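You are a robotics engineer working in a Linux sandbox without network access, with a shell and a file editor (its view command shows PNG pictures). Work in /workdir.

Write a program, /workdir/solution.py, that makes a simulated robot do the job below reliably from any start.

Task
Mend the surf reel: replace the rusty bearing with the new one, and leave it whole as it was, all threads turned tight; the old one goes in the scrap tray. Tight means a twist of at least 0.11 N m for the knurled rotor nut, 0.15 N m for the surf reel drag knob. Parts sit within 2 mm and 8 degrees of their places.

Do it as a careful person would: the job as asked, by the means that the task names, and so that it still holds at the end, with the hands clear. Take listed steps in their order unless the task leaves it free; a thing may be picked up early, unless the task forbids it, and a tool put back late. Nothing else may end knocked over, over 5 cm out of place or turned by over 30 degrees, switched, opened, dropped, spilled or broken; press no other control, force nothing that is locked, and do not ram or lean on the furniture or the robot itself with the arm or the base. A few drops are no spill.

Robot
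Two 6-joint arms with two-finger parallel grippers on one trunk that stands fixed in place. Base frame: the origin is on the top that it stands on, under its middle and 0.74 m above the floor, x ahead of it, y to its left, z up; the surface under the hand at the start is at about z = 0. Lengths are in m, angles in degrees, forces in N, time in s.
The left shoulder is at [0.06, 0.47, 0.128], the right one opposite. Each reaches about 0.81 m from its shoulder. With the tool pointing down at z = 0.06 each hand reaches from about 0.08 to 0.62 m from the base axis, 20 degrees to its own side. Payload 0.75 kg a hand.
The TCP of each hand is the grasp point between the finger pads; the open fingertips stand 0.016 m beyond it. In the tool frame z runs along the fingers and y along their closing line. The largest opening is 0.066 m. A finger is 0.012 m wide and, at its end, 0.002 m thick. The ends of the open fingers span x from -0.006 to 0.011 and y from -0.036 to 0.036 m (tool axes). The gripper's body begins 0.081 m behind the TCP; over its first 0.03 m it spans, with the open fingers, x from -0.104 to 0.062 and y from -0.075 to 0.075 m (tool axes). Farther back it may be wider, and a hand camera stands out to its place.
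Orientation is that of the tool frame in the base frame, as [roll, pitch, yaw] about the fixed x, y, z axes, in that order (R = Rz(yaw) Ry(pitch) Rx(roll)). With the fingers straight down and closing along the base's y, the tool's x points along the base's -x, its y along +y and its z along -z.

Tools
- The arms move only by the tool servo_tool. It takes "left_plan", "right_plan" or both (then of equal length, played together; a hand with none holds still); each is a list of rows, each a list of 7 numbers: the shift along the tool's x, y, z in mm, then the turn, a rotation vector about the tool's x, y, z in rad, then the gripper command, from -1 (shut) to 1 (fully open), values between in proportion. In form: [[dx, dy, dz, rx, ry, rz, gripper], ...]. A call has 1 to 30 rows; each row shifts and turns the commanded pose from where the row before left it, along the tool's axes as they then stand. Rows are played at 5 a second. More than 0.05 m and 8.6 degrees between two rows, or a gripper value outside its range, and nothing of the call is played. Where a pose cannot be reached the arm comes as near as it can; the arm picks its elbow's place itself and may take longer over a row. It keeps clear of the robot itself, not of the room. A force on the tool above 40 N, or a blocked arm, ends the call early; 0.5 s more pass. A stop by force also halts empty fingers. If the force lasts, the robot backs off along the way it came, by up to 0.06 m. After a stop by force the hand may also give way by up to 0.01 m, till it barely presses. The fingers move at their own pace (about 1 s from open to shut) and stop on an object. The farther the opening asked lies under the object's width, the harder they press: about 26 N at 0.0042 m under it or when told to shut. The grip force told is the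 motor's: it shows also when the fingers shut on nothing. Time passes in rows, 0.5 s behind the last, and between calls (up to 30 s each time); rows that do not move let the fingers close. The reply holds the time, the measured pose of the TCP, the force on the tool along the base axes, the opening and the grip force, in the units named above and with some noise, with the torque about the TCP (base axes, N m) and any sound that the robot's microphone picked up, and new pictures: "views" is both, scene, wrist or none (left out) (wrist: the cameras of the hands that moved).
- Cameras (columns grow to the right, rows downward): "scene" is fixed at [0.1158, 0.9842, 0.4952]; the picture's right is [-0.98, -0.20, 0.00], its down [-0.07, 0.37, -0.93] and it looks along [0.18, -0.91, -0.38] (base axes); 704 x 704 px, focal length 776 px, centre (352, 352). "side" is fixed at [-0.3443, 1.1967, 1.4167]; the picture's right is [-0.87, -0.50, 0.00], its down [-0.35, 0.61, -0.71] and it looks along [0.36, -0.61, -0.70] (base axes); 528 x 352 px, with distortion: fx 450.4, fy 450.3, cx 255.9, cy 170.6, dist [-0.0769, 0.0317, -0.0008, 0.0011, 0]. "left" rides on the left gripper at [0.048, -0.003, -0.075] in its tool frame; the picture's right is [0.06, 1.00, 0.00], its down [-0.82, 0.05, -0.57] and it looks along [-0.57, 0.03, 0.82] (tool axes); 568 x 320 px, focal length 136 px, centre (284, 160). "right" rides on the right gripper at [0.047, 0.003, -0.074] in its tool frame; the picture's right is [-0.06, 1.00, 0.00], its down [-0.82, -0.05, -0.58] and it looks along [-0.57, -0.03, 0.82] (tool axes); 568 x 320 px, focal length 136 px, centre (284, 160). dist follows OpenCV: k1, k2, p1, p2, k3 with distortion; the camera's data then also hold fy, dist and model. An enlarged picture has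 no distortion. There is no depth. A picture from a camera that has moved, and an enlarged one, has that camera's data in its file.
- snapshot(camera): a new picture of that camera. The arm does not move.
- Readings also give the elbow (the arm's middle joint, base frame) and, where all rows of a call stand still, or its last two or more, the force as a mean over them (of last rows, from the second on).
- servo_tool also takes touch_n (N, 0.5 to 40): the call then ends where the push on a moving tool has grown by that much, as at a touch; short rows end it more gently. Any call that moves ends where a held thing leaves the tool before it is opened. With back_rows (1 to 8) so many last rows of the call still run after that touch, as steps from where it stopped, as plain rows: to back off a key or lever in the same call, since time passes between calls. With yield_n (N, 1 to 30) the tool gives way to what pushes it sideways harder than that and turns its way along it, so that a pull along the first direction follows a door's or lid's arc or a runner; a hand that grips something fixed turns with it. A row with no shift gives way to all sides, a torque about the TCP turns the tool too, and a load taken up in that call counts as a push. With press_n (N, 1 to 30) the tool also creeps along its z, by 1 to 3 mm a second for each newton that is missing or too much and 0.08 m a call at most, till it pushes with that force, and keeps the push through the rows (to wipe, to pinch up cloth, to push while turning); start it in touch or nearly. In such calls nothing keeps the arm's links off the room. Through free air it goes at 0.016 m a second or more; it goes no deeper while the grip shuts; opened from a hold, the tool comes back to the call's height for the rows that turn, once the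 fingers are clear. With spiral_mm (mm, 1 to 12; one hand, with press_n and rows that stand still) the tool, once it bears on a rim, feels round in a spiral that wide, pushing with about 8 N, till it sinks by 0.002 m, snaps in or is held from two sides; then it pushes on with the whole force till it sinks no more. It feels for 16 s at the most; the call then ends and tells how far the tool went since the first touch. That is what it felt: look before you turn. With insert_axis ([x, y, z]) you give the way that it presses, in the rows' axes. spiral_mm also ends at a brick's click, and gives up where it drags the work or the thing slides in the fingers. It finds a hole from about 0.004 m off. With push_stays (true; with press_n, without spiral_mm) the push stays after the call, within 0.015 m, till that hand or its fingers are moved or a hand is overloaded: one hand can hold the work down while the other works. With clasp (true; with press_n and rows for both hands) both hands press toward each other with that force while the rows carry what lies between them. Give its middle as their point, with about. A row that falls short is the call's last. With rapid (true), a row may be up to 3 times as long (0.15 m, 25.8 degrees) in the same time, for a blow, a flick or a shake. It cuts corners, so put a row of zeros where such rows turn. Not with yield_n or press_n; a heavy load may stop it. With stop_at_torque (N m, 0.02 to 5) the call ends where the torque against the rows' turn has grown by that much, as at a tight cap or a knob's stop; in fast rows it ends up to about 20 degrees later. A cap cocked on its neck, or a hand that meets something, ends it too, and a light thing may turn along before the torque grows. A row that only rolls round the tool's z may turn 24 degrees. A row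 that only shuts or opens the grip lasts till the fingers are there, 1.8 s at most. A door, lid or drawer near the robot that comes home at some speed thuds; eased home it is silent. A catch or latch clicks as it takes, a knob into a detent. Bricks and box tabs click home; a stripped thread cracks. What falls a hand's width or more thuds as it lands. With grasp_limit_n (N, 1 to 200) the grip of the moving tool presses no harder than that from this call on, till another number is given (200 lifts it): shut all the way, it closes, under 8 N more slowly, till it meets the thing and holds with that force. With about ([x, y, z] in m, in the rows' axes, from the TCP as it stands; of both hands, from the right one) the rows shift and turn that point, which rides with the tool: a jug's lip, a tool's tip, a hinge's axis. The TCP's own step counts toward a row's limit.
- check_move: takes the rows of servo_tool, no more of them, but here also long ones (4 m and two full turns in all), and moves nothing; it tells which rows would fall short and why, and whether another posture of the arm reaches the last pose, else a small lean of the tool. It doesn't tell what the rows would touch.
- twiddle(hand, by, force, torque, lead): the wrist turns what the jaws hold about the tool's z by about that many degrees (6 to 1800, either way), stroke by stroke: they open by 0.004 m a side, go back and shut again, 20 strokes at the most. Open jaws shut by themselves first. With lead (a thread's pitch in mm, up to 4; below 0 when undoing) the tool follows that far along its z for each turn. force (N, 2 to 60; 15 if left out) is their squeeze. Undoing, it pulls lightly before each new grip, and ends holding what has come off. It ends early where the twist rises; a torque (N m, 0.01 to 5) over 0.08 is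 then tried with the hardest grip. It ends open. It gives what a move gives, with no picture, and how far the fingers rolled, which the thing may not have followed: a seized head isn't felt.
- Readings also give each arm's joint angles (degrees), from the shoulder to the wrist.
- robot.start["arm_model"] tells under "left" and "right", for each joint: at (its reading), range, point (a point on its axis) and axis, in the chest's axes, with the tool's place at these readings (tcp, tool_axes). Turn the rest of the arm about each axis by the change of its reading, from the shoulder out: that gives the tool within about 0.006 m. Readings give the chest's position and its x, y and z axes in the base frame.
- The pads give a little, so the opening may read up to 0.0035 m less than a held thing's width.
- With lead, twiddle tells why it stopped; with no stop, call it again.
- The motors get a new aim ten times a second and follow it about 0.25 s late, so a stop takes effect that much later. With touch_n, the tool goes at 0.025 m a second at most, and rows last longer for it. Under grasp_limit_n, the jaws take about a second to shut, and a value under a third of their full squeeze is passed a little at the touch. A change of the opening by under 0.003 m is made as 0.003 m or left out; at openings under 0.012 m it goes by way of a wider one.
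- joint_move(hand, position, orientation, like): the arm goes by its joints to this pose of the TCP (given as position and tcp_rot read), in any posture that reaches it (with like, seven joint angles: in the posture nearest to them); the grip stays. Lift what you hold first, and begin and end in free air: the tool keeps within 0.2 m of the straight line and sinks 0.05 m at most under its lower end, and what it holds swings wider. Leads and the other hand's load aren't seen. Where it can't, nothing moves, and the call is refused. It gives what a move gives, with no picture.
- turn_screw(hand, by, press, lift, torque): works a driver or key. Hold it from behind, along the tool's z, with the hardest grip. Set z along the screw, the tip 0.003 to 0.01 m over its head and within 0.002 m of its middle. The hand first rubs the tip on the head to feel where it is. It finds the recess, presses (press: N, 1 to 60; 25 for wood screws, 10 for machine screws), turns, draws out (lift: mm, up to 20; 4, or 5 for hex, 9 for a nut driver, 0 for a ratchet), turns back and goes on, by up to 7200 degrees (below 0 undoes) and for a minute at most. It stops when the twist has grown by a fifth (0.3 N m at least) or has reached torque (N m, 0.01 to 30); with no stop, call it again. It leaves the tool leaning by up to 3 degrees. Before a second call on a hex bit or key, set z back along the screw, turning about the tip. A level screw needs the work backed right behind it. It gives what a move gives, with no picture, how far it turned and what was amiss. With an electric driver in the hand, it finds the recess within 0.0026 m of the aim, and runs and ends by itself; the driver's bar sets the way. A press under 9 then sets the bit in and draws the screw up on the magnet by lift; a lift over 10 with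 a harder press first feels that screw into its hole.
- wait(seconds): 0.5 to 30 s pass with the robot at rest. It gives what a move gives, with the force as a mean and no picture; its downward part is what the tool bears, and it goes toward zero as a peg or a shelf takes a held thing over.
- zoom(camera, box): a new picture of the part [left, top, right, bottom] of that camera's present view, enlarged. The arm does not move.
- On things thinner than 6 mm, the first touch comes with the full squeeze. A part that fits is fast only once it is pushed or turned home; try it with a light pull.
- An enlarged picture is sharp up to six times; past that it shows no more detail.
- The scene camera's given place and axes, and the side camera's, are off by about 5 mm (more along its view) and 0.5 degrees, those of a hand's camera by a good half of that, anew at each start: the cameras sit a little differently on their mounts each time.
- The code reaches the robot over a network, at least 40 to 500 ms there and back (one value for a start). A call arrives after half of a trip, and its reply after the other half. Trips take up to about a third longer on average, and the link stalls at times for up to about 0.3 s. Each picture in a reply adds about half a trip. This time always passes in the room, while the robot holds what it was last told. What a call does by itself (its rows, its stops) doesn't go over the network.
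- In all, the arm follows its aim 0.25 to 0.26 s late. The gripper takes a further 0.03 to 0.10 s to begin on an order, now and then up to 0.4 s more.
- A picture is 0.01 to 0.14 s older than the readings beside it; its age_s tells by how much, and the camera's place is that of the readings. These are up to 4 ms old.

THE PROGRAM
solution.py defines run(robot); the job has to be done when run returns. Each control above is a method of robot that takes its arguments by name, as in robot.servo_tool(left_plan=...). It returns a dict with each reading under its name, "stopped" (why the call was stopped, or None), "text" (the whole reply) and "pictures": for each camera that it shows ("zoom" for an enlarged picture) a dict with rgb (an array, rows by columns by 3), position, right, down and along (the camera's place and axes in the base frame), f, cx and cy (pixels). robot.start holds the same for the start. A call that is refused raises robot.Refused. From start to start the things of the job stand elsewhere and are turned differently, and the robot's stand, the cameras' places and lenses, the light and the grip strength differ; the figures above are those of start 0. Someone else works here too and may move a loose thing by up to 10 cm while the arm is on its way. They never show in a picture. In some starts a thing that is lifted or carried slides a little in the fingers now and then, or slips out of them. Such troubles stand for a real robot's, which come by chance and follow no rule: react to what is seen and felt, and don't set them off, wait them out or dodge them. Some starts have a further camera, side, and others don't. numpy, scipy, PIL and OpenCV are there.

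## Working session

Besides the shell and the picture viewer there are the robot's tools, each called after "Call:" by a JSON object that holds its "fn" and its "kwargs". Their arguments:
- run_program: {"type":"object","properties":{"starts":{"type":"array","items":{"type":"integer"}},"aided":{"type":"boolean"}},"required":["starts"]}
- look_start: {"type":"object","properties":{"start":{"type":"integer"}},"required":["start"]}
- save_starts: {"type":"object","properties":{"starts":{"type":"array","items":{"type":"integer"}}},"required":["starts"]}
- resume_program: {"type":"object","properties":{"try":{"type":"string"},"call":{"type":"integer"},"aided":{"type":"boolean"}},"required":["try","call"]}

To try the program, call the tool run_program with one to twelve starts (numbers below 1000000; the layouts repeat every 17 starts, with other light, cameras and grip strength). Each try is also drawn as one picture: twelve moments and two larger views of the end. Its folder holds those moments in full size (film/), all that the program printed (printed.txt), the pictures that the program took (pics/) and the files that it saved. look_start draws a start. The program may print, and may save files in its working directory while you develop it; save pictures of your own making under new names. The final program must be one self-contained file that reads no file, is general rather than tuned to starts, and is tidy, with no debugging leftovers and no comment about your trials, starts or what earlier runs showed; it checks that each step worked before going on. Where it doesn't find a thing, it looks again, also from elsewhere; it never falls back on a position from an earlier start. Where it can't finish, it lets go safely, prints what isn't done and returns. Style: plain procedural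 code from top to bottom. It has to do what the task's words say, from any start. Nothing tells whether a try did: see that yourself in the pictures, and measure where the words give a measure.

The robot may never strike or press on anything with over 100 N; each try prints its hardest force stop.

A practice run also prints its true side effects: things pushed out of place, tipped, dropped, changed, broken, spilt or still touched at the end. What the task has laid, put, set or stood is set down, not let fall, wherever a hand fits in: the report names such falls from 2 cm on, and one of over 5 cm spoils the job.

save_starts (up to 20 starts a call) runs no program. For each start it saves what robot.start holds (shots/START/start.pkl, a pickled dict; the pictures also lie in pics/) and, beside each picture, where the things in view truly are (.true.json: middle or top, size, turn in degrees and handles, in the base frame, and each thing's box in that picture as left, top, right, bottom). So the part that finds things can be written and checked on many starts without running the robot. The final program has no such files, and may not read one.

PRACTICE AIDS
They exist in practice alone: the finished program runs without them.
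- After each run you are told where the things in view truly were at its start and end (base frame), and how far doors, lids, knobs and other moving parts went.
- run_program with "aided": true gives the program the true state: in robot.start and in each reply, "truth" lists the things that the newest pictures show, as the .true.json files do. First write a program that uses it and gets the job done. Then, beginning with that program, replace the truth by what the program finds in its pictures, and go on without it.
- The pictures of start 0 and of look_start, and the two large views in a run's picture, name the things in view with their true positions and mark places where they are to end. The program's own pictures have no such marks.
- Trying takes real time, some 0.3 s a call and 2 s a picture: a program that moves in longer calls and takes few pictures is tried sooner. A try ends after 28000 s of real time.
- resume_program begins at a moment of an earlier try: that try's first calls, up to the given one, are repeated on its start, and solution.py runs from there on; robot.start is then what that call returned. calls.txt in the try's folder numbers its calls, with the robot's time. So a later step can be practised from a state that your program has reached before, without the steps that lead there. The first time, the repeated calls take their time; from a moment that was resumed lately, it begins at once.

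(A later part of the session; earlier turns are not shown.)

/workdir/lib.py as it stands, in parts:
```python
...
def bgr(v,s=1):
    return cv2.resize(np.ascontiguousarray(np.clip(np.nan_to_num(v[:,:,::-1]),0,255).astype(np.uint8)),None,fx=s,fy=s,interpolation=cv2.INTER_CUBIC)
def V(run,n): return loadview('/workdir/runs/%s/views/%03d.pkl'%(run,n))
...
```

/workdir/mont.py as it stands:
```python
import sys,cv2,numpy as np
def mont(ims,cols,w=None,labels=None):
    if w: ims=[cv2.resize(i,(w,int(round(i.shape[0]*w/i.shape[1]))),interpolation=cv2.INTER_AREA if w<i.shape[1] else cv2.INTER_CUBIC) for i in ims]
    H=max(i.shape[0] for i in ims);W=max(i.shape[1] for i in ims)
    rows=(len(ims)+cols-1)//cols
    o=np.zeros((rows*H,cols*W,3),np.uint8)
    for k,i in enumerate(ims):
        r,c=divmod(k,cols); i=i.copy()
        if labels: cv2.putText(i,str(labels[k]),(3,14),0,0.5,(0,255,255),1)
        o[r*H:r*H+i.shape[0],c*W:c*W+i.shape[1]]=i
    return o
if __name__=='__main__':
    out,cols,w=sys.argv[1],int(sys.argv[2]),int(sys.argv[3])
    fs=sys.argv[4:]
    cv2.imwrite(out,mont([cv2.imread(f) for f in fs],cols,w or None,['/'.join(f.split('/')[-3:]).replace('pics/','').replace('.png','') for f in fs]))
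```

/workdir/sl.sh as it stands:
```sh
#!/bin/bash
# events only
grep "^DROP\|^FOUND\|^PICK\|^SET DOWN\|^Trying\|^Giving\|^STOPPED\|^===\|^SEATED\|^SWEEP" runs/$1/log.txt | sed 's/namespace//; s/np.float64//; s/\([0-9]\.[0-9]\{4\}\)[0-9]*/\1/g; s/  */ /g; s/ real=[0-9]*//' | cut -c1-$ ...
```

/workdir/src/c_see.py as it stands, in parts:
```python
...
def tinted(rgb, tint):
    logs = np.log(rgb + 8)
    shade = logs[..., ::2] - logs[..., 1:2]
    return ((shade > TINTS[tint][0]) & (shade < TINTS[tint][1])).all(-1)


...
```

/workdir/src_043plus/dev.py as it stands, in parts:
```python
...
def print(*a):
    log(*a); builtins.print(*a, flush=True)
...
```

```bash
cd /workdir && rm -rf src_044 && cp -r src src_044 && cat lib.py fp.py && for r in 17 33 26; do echo "--- $r"; ./sl.sh 044_start$r 150 | tail -32; done
```

```text
# offline access to the library
import glob
for f in ['src/a_base.py','src/dev.py']+sorted(glob.glob('/workdir/src/[b-y]_*.py')):
    exec(compile(open('/workdir/'+f if not f.startswith('/') else f).read(),f,'exec'))
def loadview(p):
    d=pickle.load(open(p,'rb')); d['rgb']=d['rgb'].astype(np.float32); return SimpleNamespace(**d)
def picview(p):
    return SimpleNamespace(rgb=np.asarray(p['rgb'],np.float32),pose=camera_pose(p),f=p['f'],centre=np.array([p['cx'],p['cy']])-.5)
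def bgr(v,s=1):
    return cv2.resize(np.ascontiguousarray(np.clip(np.nan_to_num(v[:,:,::-1]),0,255).astype(np.uint8)),None,fx=s,fy=s,interpolation=cv2.INTER_CUBIC)
def V(run,n): return loadview('/workdir/runs/%s/views/%03d.pkl'%(run,n))
def log(*a): builtins.print(*a)
print=builtins.print
import sys,glob,re
out=[]
for run in sys.argv[1:]:
    L=[l for l in open('runs/%s/log.txt'%run) if l.startswith(('toppled','FOUND'))]
    k=0
    for a,b in zip(L,L[1:]+['']):
        if a.startswith('toppled'):
            k+=1
            if b.startswith('FOUND') and 'namespace' in b: out+=glob.glob('runs/%s/fits/*_lie%d.jpg'%(run,k))
print(' '.join(out))
--- 17
DROP shim washer [339. 197. 295.] ([0.374, 0.188, 0.002], 180)
Trying again: the shim washer slipped out
FOUND shim washer [ 0.3769 0.1865 -0.0005] None
PICK shim washer left [ 0.3769 0.1865 -0.0005] -105 [0. 0.] 0.0169 None
SEATED shim washer [ 0.0432 -0.5588 136.9103] 137.0631 None 0
=== put on the spool t=1163 view=68
PICK spool left [ 0.3383 0.1201 -0.0006] 75 [0. 0.] 0.0213 None
DROP spool [339. 123. 127.] None
Trying again: the spool slipped out
FOUND spool [ 0.465 0.0825 -0.0005] (tilt=180, way=(0.0))
PICK spool left [ 0.465 0.0825 -0.0005] -110 [ 4. 11.] 0.0134 (tilt=180, way=(0.0))
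Trying again: the spool is not where it was
FOUND spool [0.4654 0.0879 0.0005] (tilt=180, way=(-0.0))
PICK spool left [0.4654 0.0879 0.0005] -110 [ 4. 11.] 0.0149 (tilt=180, way=(-0.0))
Trying again: the spool is not where it was
FOUND spool [0.4645 0.0888 0.0005] (tilt=180, way=(-0.0))
PICK spool left [0.4645 0.0888 0.0005] -110 [ 4. 11.] 0.0149 (tilt=180, way=(-0.0))
Trying again: the spool is not where it was
FOUND spool [0.4641 0.0878 0. ] (tilt=180, way=(0.0))
PICK spool left [0.4641 0.0878 0. ] -110 [ 4. 11.] 0.0178 (tilt=180, way=(0.0))
Trying again: the spool is not where it was
FOUND spool [0.4657 0.0885 0.0009] (tilt=180, way=(-0.0))
PICK spool left [0.4657 0.0885 0.0009] -110 [ 4. 11.] 0.0149 (tilt=180, way=(-0.0))
Trying again: the spool is not where it was
FOUND spool [0.4649 0.0875 0. ] (tilt=180, way=(-0.0))
PICK spool left [0.4649 0.0875 0. ] -110 [ 4. 11.] 0.0179 (tilt=180, way=(-0.0))
Trying again: the spool is not where it was
FOUND spool [0.4645 0.0878 0. ] (tilt=180, way=(0.0))
PICK spool left [0.4645 0.0878 0. ] -110 [ 4. 11.] 0.0180 (tilt=180, way=(0.0))
Trying again: the spool is not where it was
Giving up: it went wrong too often. Not done: put on the spool, put on the drag knob.
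=== end t=1471 view=118
--- 33
PICK rotor right [ 0.4179 -0.4685 -0.0019] -248 [0. 0.] 0.0999 None
SEATED rotor [-0.1395 0.0394 81.8118] 82.0257 88.0 0
=== put on the rotor nut t=959 view=99
PICK rotor nut right [ 0.3429 -0.2211 -0.0015] -189 [-42. 7.] 0.0220 (tilt=90, way=(-9.3))
SET DOWN rotor nut right [ 0.33 -0.25 0. ]
FOUND rotor nut [ 0.3307 -0.2466 0.0005] None
PICK rotor nut right [ 0.3307 -0.2466 0.0005] 90 [0. 0.] 0.0410 None
SEATED rotor nut [ 0.0818 -0.2743 124.8494] 124.3087 None 2172.1993
=== square up the rotor t=1231 view=107
SEATED rotor [-0.0301 -0.1405 82.2716] 82.0257 88.0 0
=== put on the shim washer t=1234 view=109
PICK shim washer right [ 0.3784 -0.1598 -0.0011] 90 [0. 0.] 0.0254 None
SEATED shim washer [ -0.0981 0.4697 136.8367] 137.0558 None 0
=== put on the spool t=1311 view=113
PICK spool right [ 0.2346 -0.1427 0.0009] -20 [-32. 12.] 0.0243 (tilt=180, way=(-0.0))
Trying again: the fingers did not close on the spool
PICK spool right [ 0.2308 -0.1385 0.0004] -20 [-32. 12.] 0.0212 (tilt=180, way=(0.0))
Trying again: the fingers did not close on the spool
PICK spool right [ 0.2331 -0.1385 0.0004] -20 [-32. 12.] 0.0211 (tilt=180, way=(0.0))
Trying again: the fingers did not close on the spool
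PICK spool right [ 0.2324 -0.139 -0.0005] -20 [-32. 12.] 0.0216 (tilt=180, way=(0.0))
Trying again: the fingers did not close on the spool
PICK spool right [ 0.2324 -0.1405 -0.0005] -20 [-32. 12.] 0.0228 (tilt=180, way=(0.0))
Trying again: the fingers did not close on the spool
PICK spool right [ 0.2314 -0.1415 -0.0005] -20 [-32. 12.] 0.0228 (tilt=180, way=(0.0))
Trying again: the fingers did not close on the spool
PICK spool right [ 0.2319 -0.142 -0.0005] -20 [-32. 12.] 0.0228 (tilt=180, way=(-0.0))
Trying again: the fingers did not close on the spool
PICK spool right [ 0.2329 -0.1415 -0.0005] -20 [-32. 12.] 0.0228 (tilt=180, way=(-0.0))
Trying again: the fingers did not close on the spool
Giving up: it went wrong too often. Not done: put on the spool, put on the drag knob.
=== end t=1503 view=121
--- 26
=== find the reel t=0 view=0
=== look round t=58 view=8
=== take off the drag knob t=83 view=20
SET DOWN drag knob left [0.2 0.18 0. ]
=== take off the spool t=210 view=22
SET DOWN spool left [0.39 0.17 0. ]
=== take off the shim washer t=252 view=24
SET DOWN shim washer left [0.14 0.15 0. ]
=== look at the bail t=294 view=26
=== take off the rotor nut t=302 view=28
SET DOWN rotor nut left [0.21 0.25 0. ]
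=== take off the rotor t=421 view=30
SET DOWN rotor left [0.38 0.35 0. ]
=== scrap the rusty bearing t=468 view=34
DROP rusty bearing [290. 135. 241.] ([0.337, 0.148, 0.012], 90)
Trying again: the rusty bearing slipped out
FOUND rusty bearing [0.3396 0.1433 0. ] (tilt=90, way=(31.95))
Trying again: the hands have no room for the rusty bearing
Giving up: the rusty bearing is not to be found. Not done: scrap the rusty bearing, have the drag knob at hand, have the spool at hand, have the shim 
=== end t=1156 view=346
```

```bash
cd /workdir && grep -n "toppled\|^FOUND\|^DROP" runs/044_start17/log.txt | tail -24 | head -10 | cut -c1-170; grep -n "toppled\|^FOUND\|^DROP\|^SET DOWN" runs/044_start33/log.txt | cut -c1-150 | head -60; ls runs/044_start17/fits | grep lie | head -20 | tr '\n' ' '; ls runs/044_start33/fits | grep lie | tr '\n' ' '
```

```text
808:toppled spool tint 0.86 wood 0.08 clear 0.77 [465.4  87.9   0.5] [180. -17.]
809:FOUND spool [0.4654 0.0879 0.0005] namespace(tilt=180, way=np.float64(-0.0))
812:toppled spool tint 0.85 wood 0.15 clear 0.39 [466.5 129.8   3.5] [180.   0.]
813:toppled spool tint 0.85 wood 0.15 clear 0.39 [466.5 129.8   3.5] [180.   0.]
817:toppled spool tint 0.85 wood 0.10 clear 0.84 [464.5  88.8   0.5] [180. -32.]
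818:FOUND spool [0.4645 0.0888 0.0005] namespace(tilt=180, way=np.float64(-0.0))
821:toppled spool tint 0.85 wood 0.15 clear 0.32 [469.2 127.8   3.9] [180.  -8.]
822:toppled spool tint 0.85 wood 0.15 clear 0.32 [469.2 127.8   3.9] [180.  -8.]
826:toppled spool tint 0.86 wood 0.10 clear 0.97 [464.1  87.8   0. ] [180.  15.]
827:FOUND spool [0.4641 0.0878 0.    ] namespace(tilt=180, way=np.float64(0.0))
97:SET DOWN drag knob right [ 0.27 -0.2   0.  ]
98:DROP drag knob [ 253. -163.  251.] ([0.258, -0.155, 0.018], 105)
102:toppled drag knob tint 0.48 wood 0.52 clear 1.00 [ 255.7 -154.5   -1. ] [109. -45.]
104:toppled drag knob tint 0.34 wood 0.20 clear 0.80 [323.9 -60.3   4. ] [147. 154.]
106:toppled drag knob tint 0.29 wood 0.13 clear 0.89 [209.5 -60.5   6.2] [109. 184.]
108:toppled drag knob tint 0.29 wood 0.09 clear 0.82 [268.8 -59.9   7.1] [109. 137.]
111:toppled drag knob tint 0.53 wood 0.46 clear 1.00 [ 253.5 -153.7   -1.5] [109. 308.]
113:toppled drag knob tint 0.36 wood 0.23 clear 0.86 [323.7 -68.1   3.6] [109.  36.]
115:toppled drag knob tint 0.21 wood 0.06 clear 0.69 [212.8 -52.9   6.2] [109.  15.]
117:toppled drag knob tint 0.00 wood 0.00 clear 0.51 [270.  -40.4   7.1] [109.  45.]
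120:toppled drag knob tint 0.62 wood 0.38 clear 1.00 [ 255.8 -161.    -0.5] [109. 131.]
122:toppled drag knob tint 0.29 wood 0.32 clear 0.92 [329.2 -58.7   9. ] [109. 176.]
124:toppled drag knob tint 0.08 wood 0.03 clear 0.96 [209.8 -61.9   7.1] [109. 300.]
127:toppled drag knob tint 0.28 wood 0.26 clear 0.76 [331.5 -47.9   0. ] [109.  38.]
130:toppled drag knob tint 0.24 wood 0.16 clear 0.86 [325.7 -26.7   1.8] [109. 172.]
133:toppled drag knob tint 0.12 wood 0.03 clear 0.93 [326.2 -51.5   0.5] [109. 306.]
136:toppled drag knob tint 1.00 wood 0.00 clear 0.36 [365.  147.    1.2] [147.  86.]
138:toppled drag knob tint 0.22 wood 0.11 clear 0.97 [311.8 -56.9   7.1] [109. 210.]
140:toppled drag knob tint 0.40 wood 0.39 clear 0.90 [256.7  12.3  -1.4] [109. 270.]
142:toppled drag knob tint 0.00 wood 0.00 clear 0.38 [216.1 -40.9   7.1] [109.   0.]
145:toppled drag knob tint 0.52 wood 0.09 clear 0.85 [278.    9.3   3.7] [109. 266.]
147:toppled drag knob tint 0.47 wood 0.44 clear 0.94 [323.1   7.9  -1. ] [109. 266.]
149:toppled drag knob tint 0.13 wood 0.03 clear 0.74 [211.8 -45.    5.7] [109.   2.]
151:toppled drag knob tint 0.18 wood 0.06 clear 0.93 [195.9  14.7   1.3] [109. 279.]
154:toppled drag knob tint 0.35 wood 0.55 clear 0.86 [318.4   0.7  -5.5] [109. 135.]
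156:toppled drag knob tint 0.62 wood 0.30 clear 0.88 [328.   13.8   0. ] [109. 191.]
157:FOUND drag knob [0.328  0.0138 0.    ] namespace(tilt=109, way=np.float64(191.25))
175:SET DOWN spool right [ 0.25 -0.14  0.  ]
185:toppled spool tint 0.60 wood 0.18 clear 0.72 [ 234.6 -142.7    0.9] [180.  -8.]
186:FOUND spool [ 0.2346 -0.1427  0.0009] namespace(tilt=180, way=np.float64(-0.0))
202:SET DOWN shim washer right [ 0.38 -0.16  0.  ]
286:SET DOWN rotor nut right [ 0.36 -0.22  0.  ]
287:DROP rotor nut [ 359. -221.   41.] ([0.354, -0.22, 0.013], 53)
291:toppled rotor nut tint 0.88 wood 0.11 clear 1.00 [ 342.9 -221.1   -1.5] [90. -9.]
292:FOUND rotor nut [ 0.3429 -0.2211 -0.0015] namespace(tilt=90, way=np.float64(-9.3))
309:SET DOWN rotor right [ 0.27 -0.4   0.  ]
310:DROP rotor [ 268. -398.  118.] ([0.431, -0.462, 0.032], 0)
314:toppled rotor tint 0.05 wood 0.08 clear 0.91 [ 422.8 -482.6   -2.2] [93. 11.]
317:toppled rotor tint 0.00 wood 0.00 clear 0.92 [  84.4 -392.3    0. ] [ 93. 304.]
319:toppled rotor tint 0.01 wood 0.00 clear 0.54 [ 420.7 -468.5   -1. ] [ 93. 330.]
322:toppled rotor tint 0.10 wood 0.08 clear 0.82 [ 400.9 -498.2    0.4] [ 93. 137.]
324:toppled rotor tint 0.00 wood 0.01 clear 0.50 [  89.5 -386.9    0. ] [ 93. 236.]
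326:FOUND rotor [ 0.4121 -0.467  -0.0006] None
361:SET DOWN rusty bearing right [0.13 0.05 0.  ]
390:SET DOWN rusty bearing left [0.1922 0.1571 0.004 ]
631:toppled rotor nut tint 0.88 wood 0.10 clear 1.00 [ 338.  -222.2   -2.7] [90. -6.]
645:SET DOWN rotor nut right [ 0.33 -0.25  0.  ]
654:FOUND rotor nut [ 0.3307 -0.2466  0.0005] None
911:toppled spool tint 0.50 wood 0.17 clear 0.73 [ 230.8 -138.5    0.4] [180.   9.]
928:toppled spool tint 0.51 wood 0.18 clear 0.75 [ 233.1 -138.5    0.4] [180.   9.]
945:toppled spool tint 0.52 wood 0.17 clear 0.73 [ 232.4 -139.    -0.5] [180.   2.]
960:toppled spool tint 0.53 wood 0.18 clear 0.74 [ 232.4 -140.5   -0.5] [180.   9.]
974:toppled spool tint 0.52 wood 0.17 clear 0.73 [ 231.4 -141.5   -0.5] [180.   9.]
988:toppled spool tint 0.53 wood 0.18 clear 0.74 [ 231.9 -142.    -0.5] [180. -13.]
1000:toppled spool tint 0.53 wood 0.18 clear 0.74 [ 232.9 -141.5   -0.5] [180. -13.]
1013:toppled spool tint 0.53 wood 0.18 clear 0.73 [ 232.5 -141.5   -0.5] [180.   9.]
071_lie1.jpg 075_lie2.jpg 076_lie3.jpg 078_lie4.jpg 082_lie5.jpg 083_lie6.jpg 085_lie7.jpg 089_lie8.jpg 090_lie9.jpg 092_lie10.jpg 096_lie11.jpg 097_lie12.jpg 099_lie13.jpg 103_lie14.jpg 104_lie15.jpg 106_lie16.jpg 110_lie17.jpg 111_lie18.jpg 113_lie19.jpg 117_lie20.jpg 018_lie1.jpg 019_lie2.jpg 020_lie3.jpg 021_lie4.jpg 023_lie5.jpg 024_lie6.jpg 025_lie7.jpg 026_lie8.jpg 028_lie9.jpg 029_lie10.jpg 030_lie11.jpg 032_lie12.jpg 034_lie13.jpg 036_lie14.jpg 038_lie15.jpg 039_lie16.jpg 040_lie17.jpg 041_lie18.jpg 043_lie19.jpg 044_lie20.jpg 045_lie21.jpg 046_lie22.jpg 048_lie23.jpg 049_lie24.jpg 056_lie25.jpg 063_lie26.jpg 067_lie27.jpg 069_lie28.jpg 070_lie29.jpg 072_lie30.jpg 073_lie31.jpg 100_lie32.jpg 114_lie33.jpg 115_lie34.jpg 116_lie35.jpg 117_lie36.jpg 118_lie37.jpg 119_lie38.jpg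 120_lie39.jpg 121_lie40.jpg 
```

```bash
cd /workdir && python3 mont.py m.png 5 256 runs/044_start17/fits/{071_lie1,075_lie2,078_lie4}.jpg runs/044_start33/fits/{018_lie1,023_lie5,028_lie9,049_lie24,056_lie25,114_lie33,100_lie32}.jpg
```

```text
(no output)
```

View /workdir/m.png

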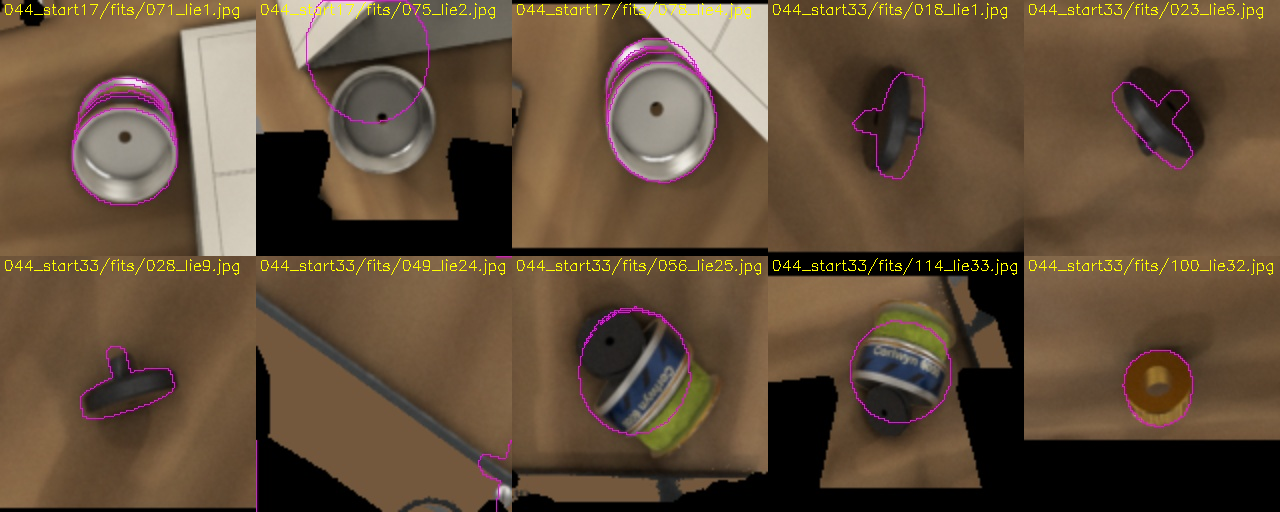

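```bash
cd /workdir && cat > q1.py <<'E'
exec(open('fake.py').read())
ims=[]
for run,ns in (('044_start33',(18,23,28,56,100)),('044_start17',(71,75,78)),('044_start26',(38,39))):
  for n in ns:
    v=V(run,n); wood=tinted(v.rgb,'wood'); table=np.median(v.rgb[wood],0); shade=v.rgb[...,1]/table[1]
    im=bgr(v.rgb); o=im.copy()
    o[~wood]=(255,0,0); o[wood&(shade<.75)]=(0,255,0); o[wood&(shade<.62)]=(0,255,255); o[wood&(shade<.52)]=(0,0,255)
    ims.append(cv2.resize(np.hstack([im,o]),None,fx=.6,fy=.6)); print(run,n,table)
cv2.imwrite('m.png',np.vstack([np.hstack(ims[i:i+2]) for i in range(0,len(ims),2)]))
E
python3 q1.py
```

```text
044_start33 18 [99. 76. 53.]
044_start33 23 [112.  86.  59.]
044_start33 28 [110.  84.  57.]
044_start33 56 [115.  88.  61.]
044_start33 100 [113.  87.  61.]
044_start17 71 [121.  91.  61.]
044_start17 75 [113.  86.  58.]
044_start17 78 [116.  89.  59.]
044_start26 38 [183. 144. 100.]
044_start26 39 [169. 131.  91.]
```

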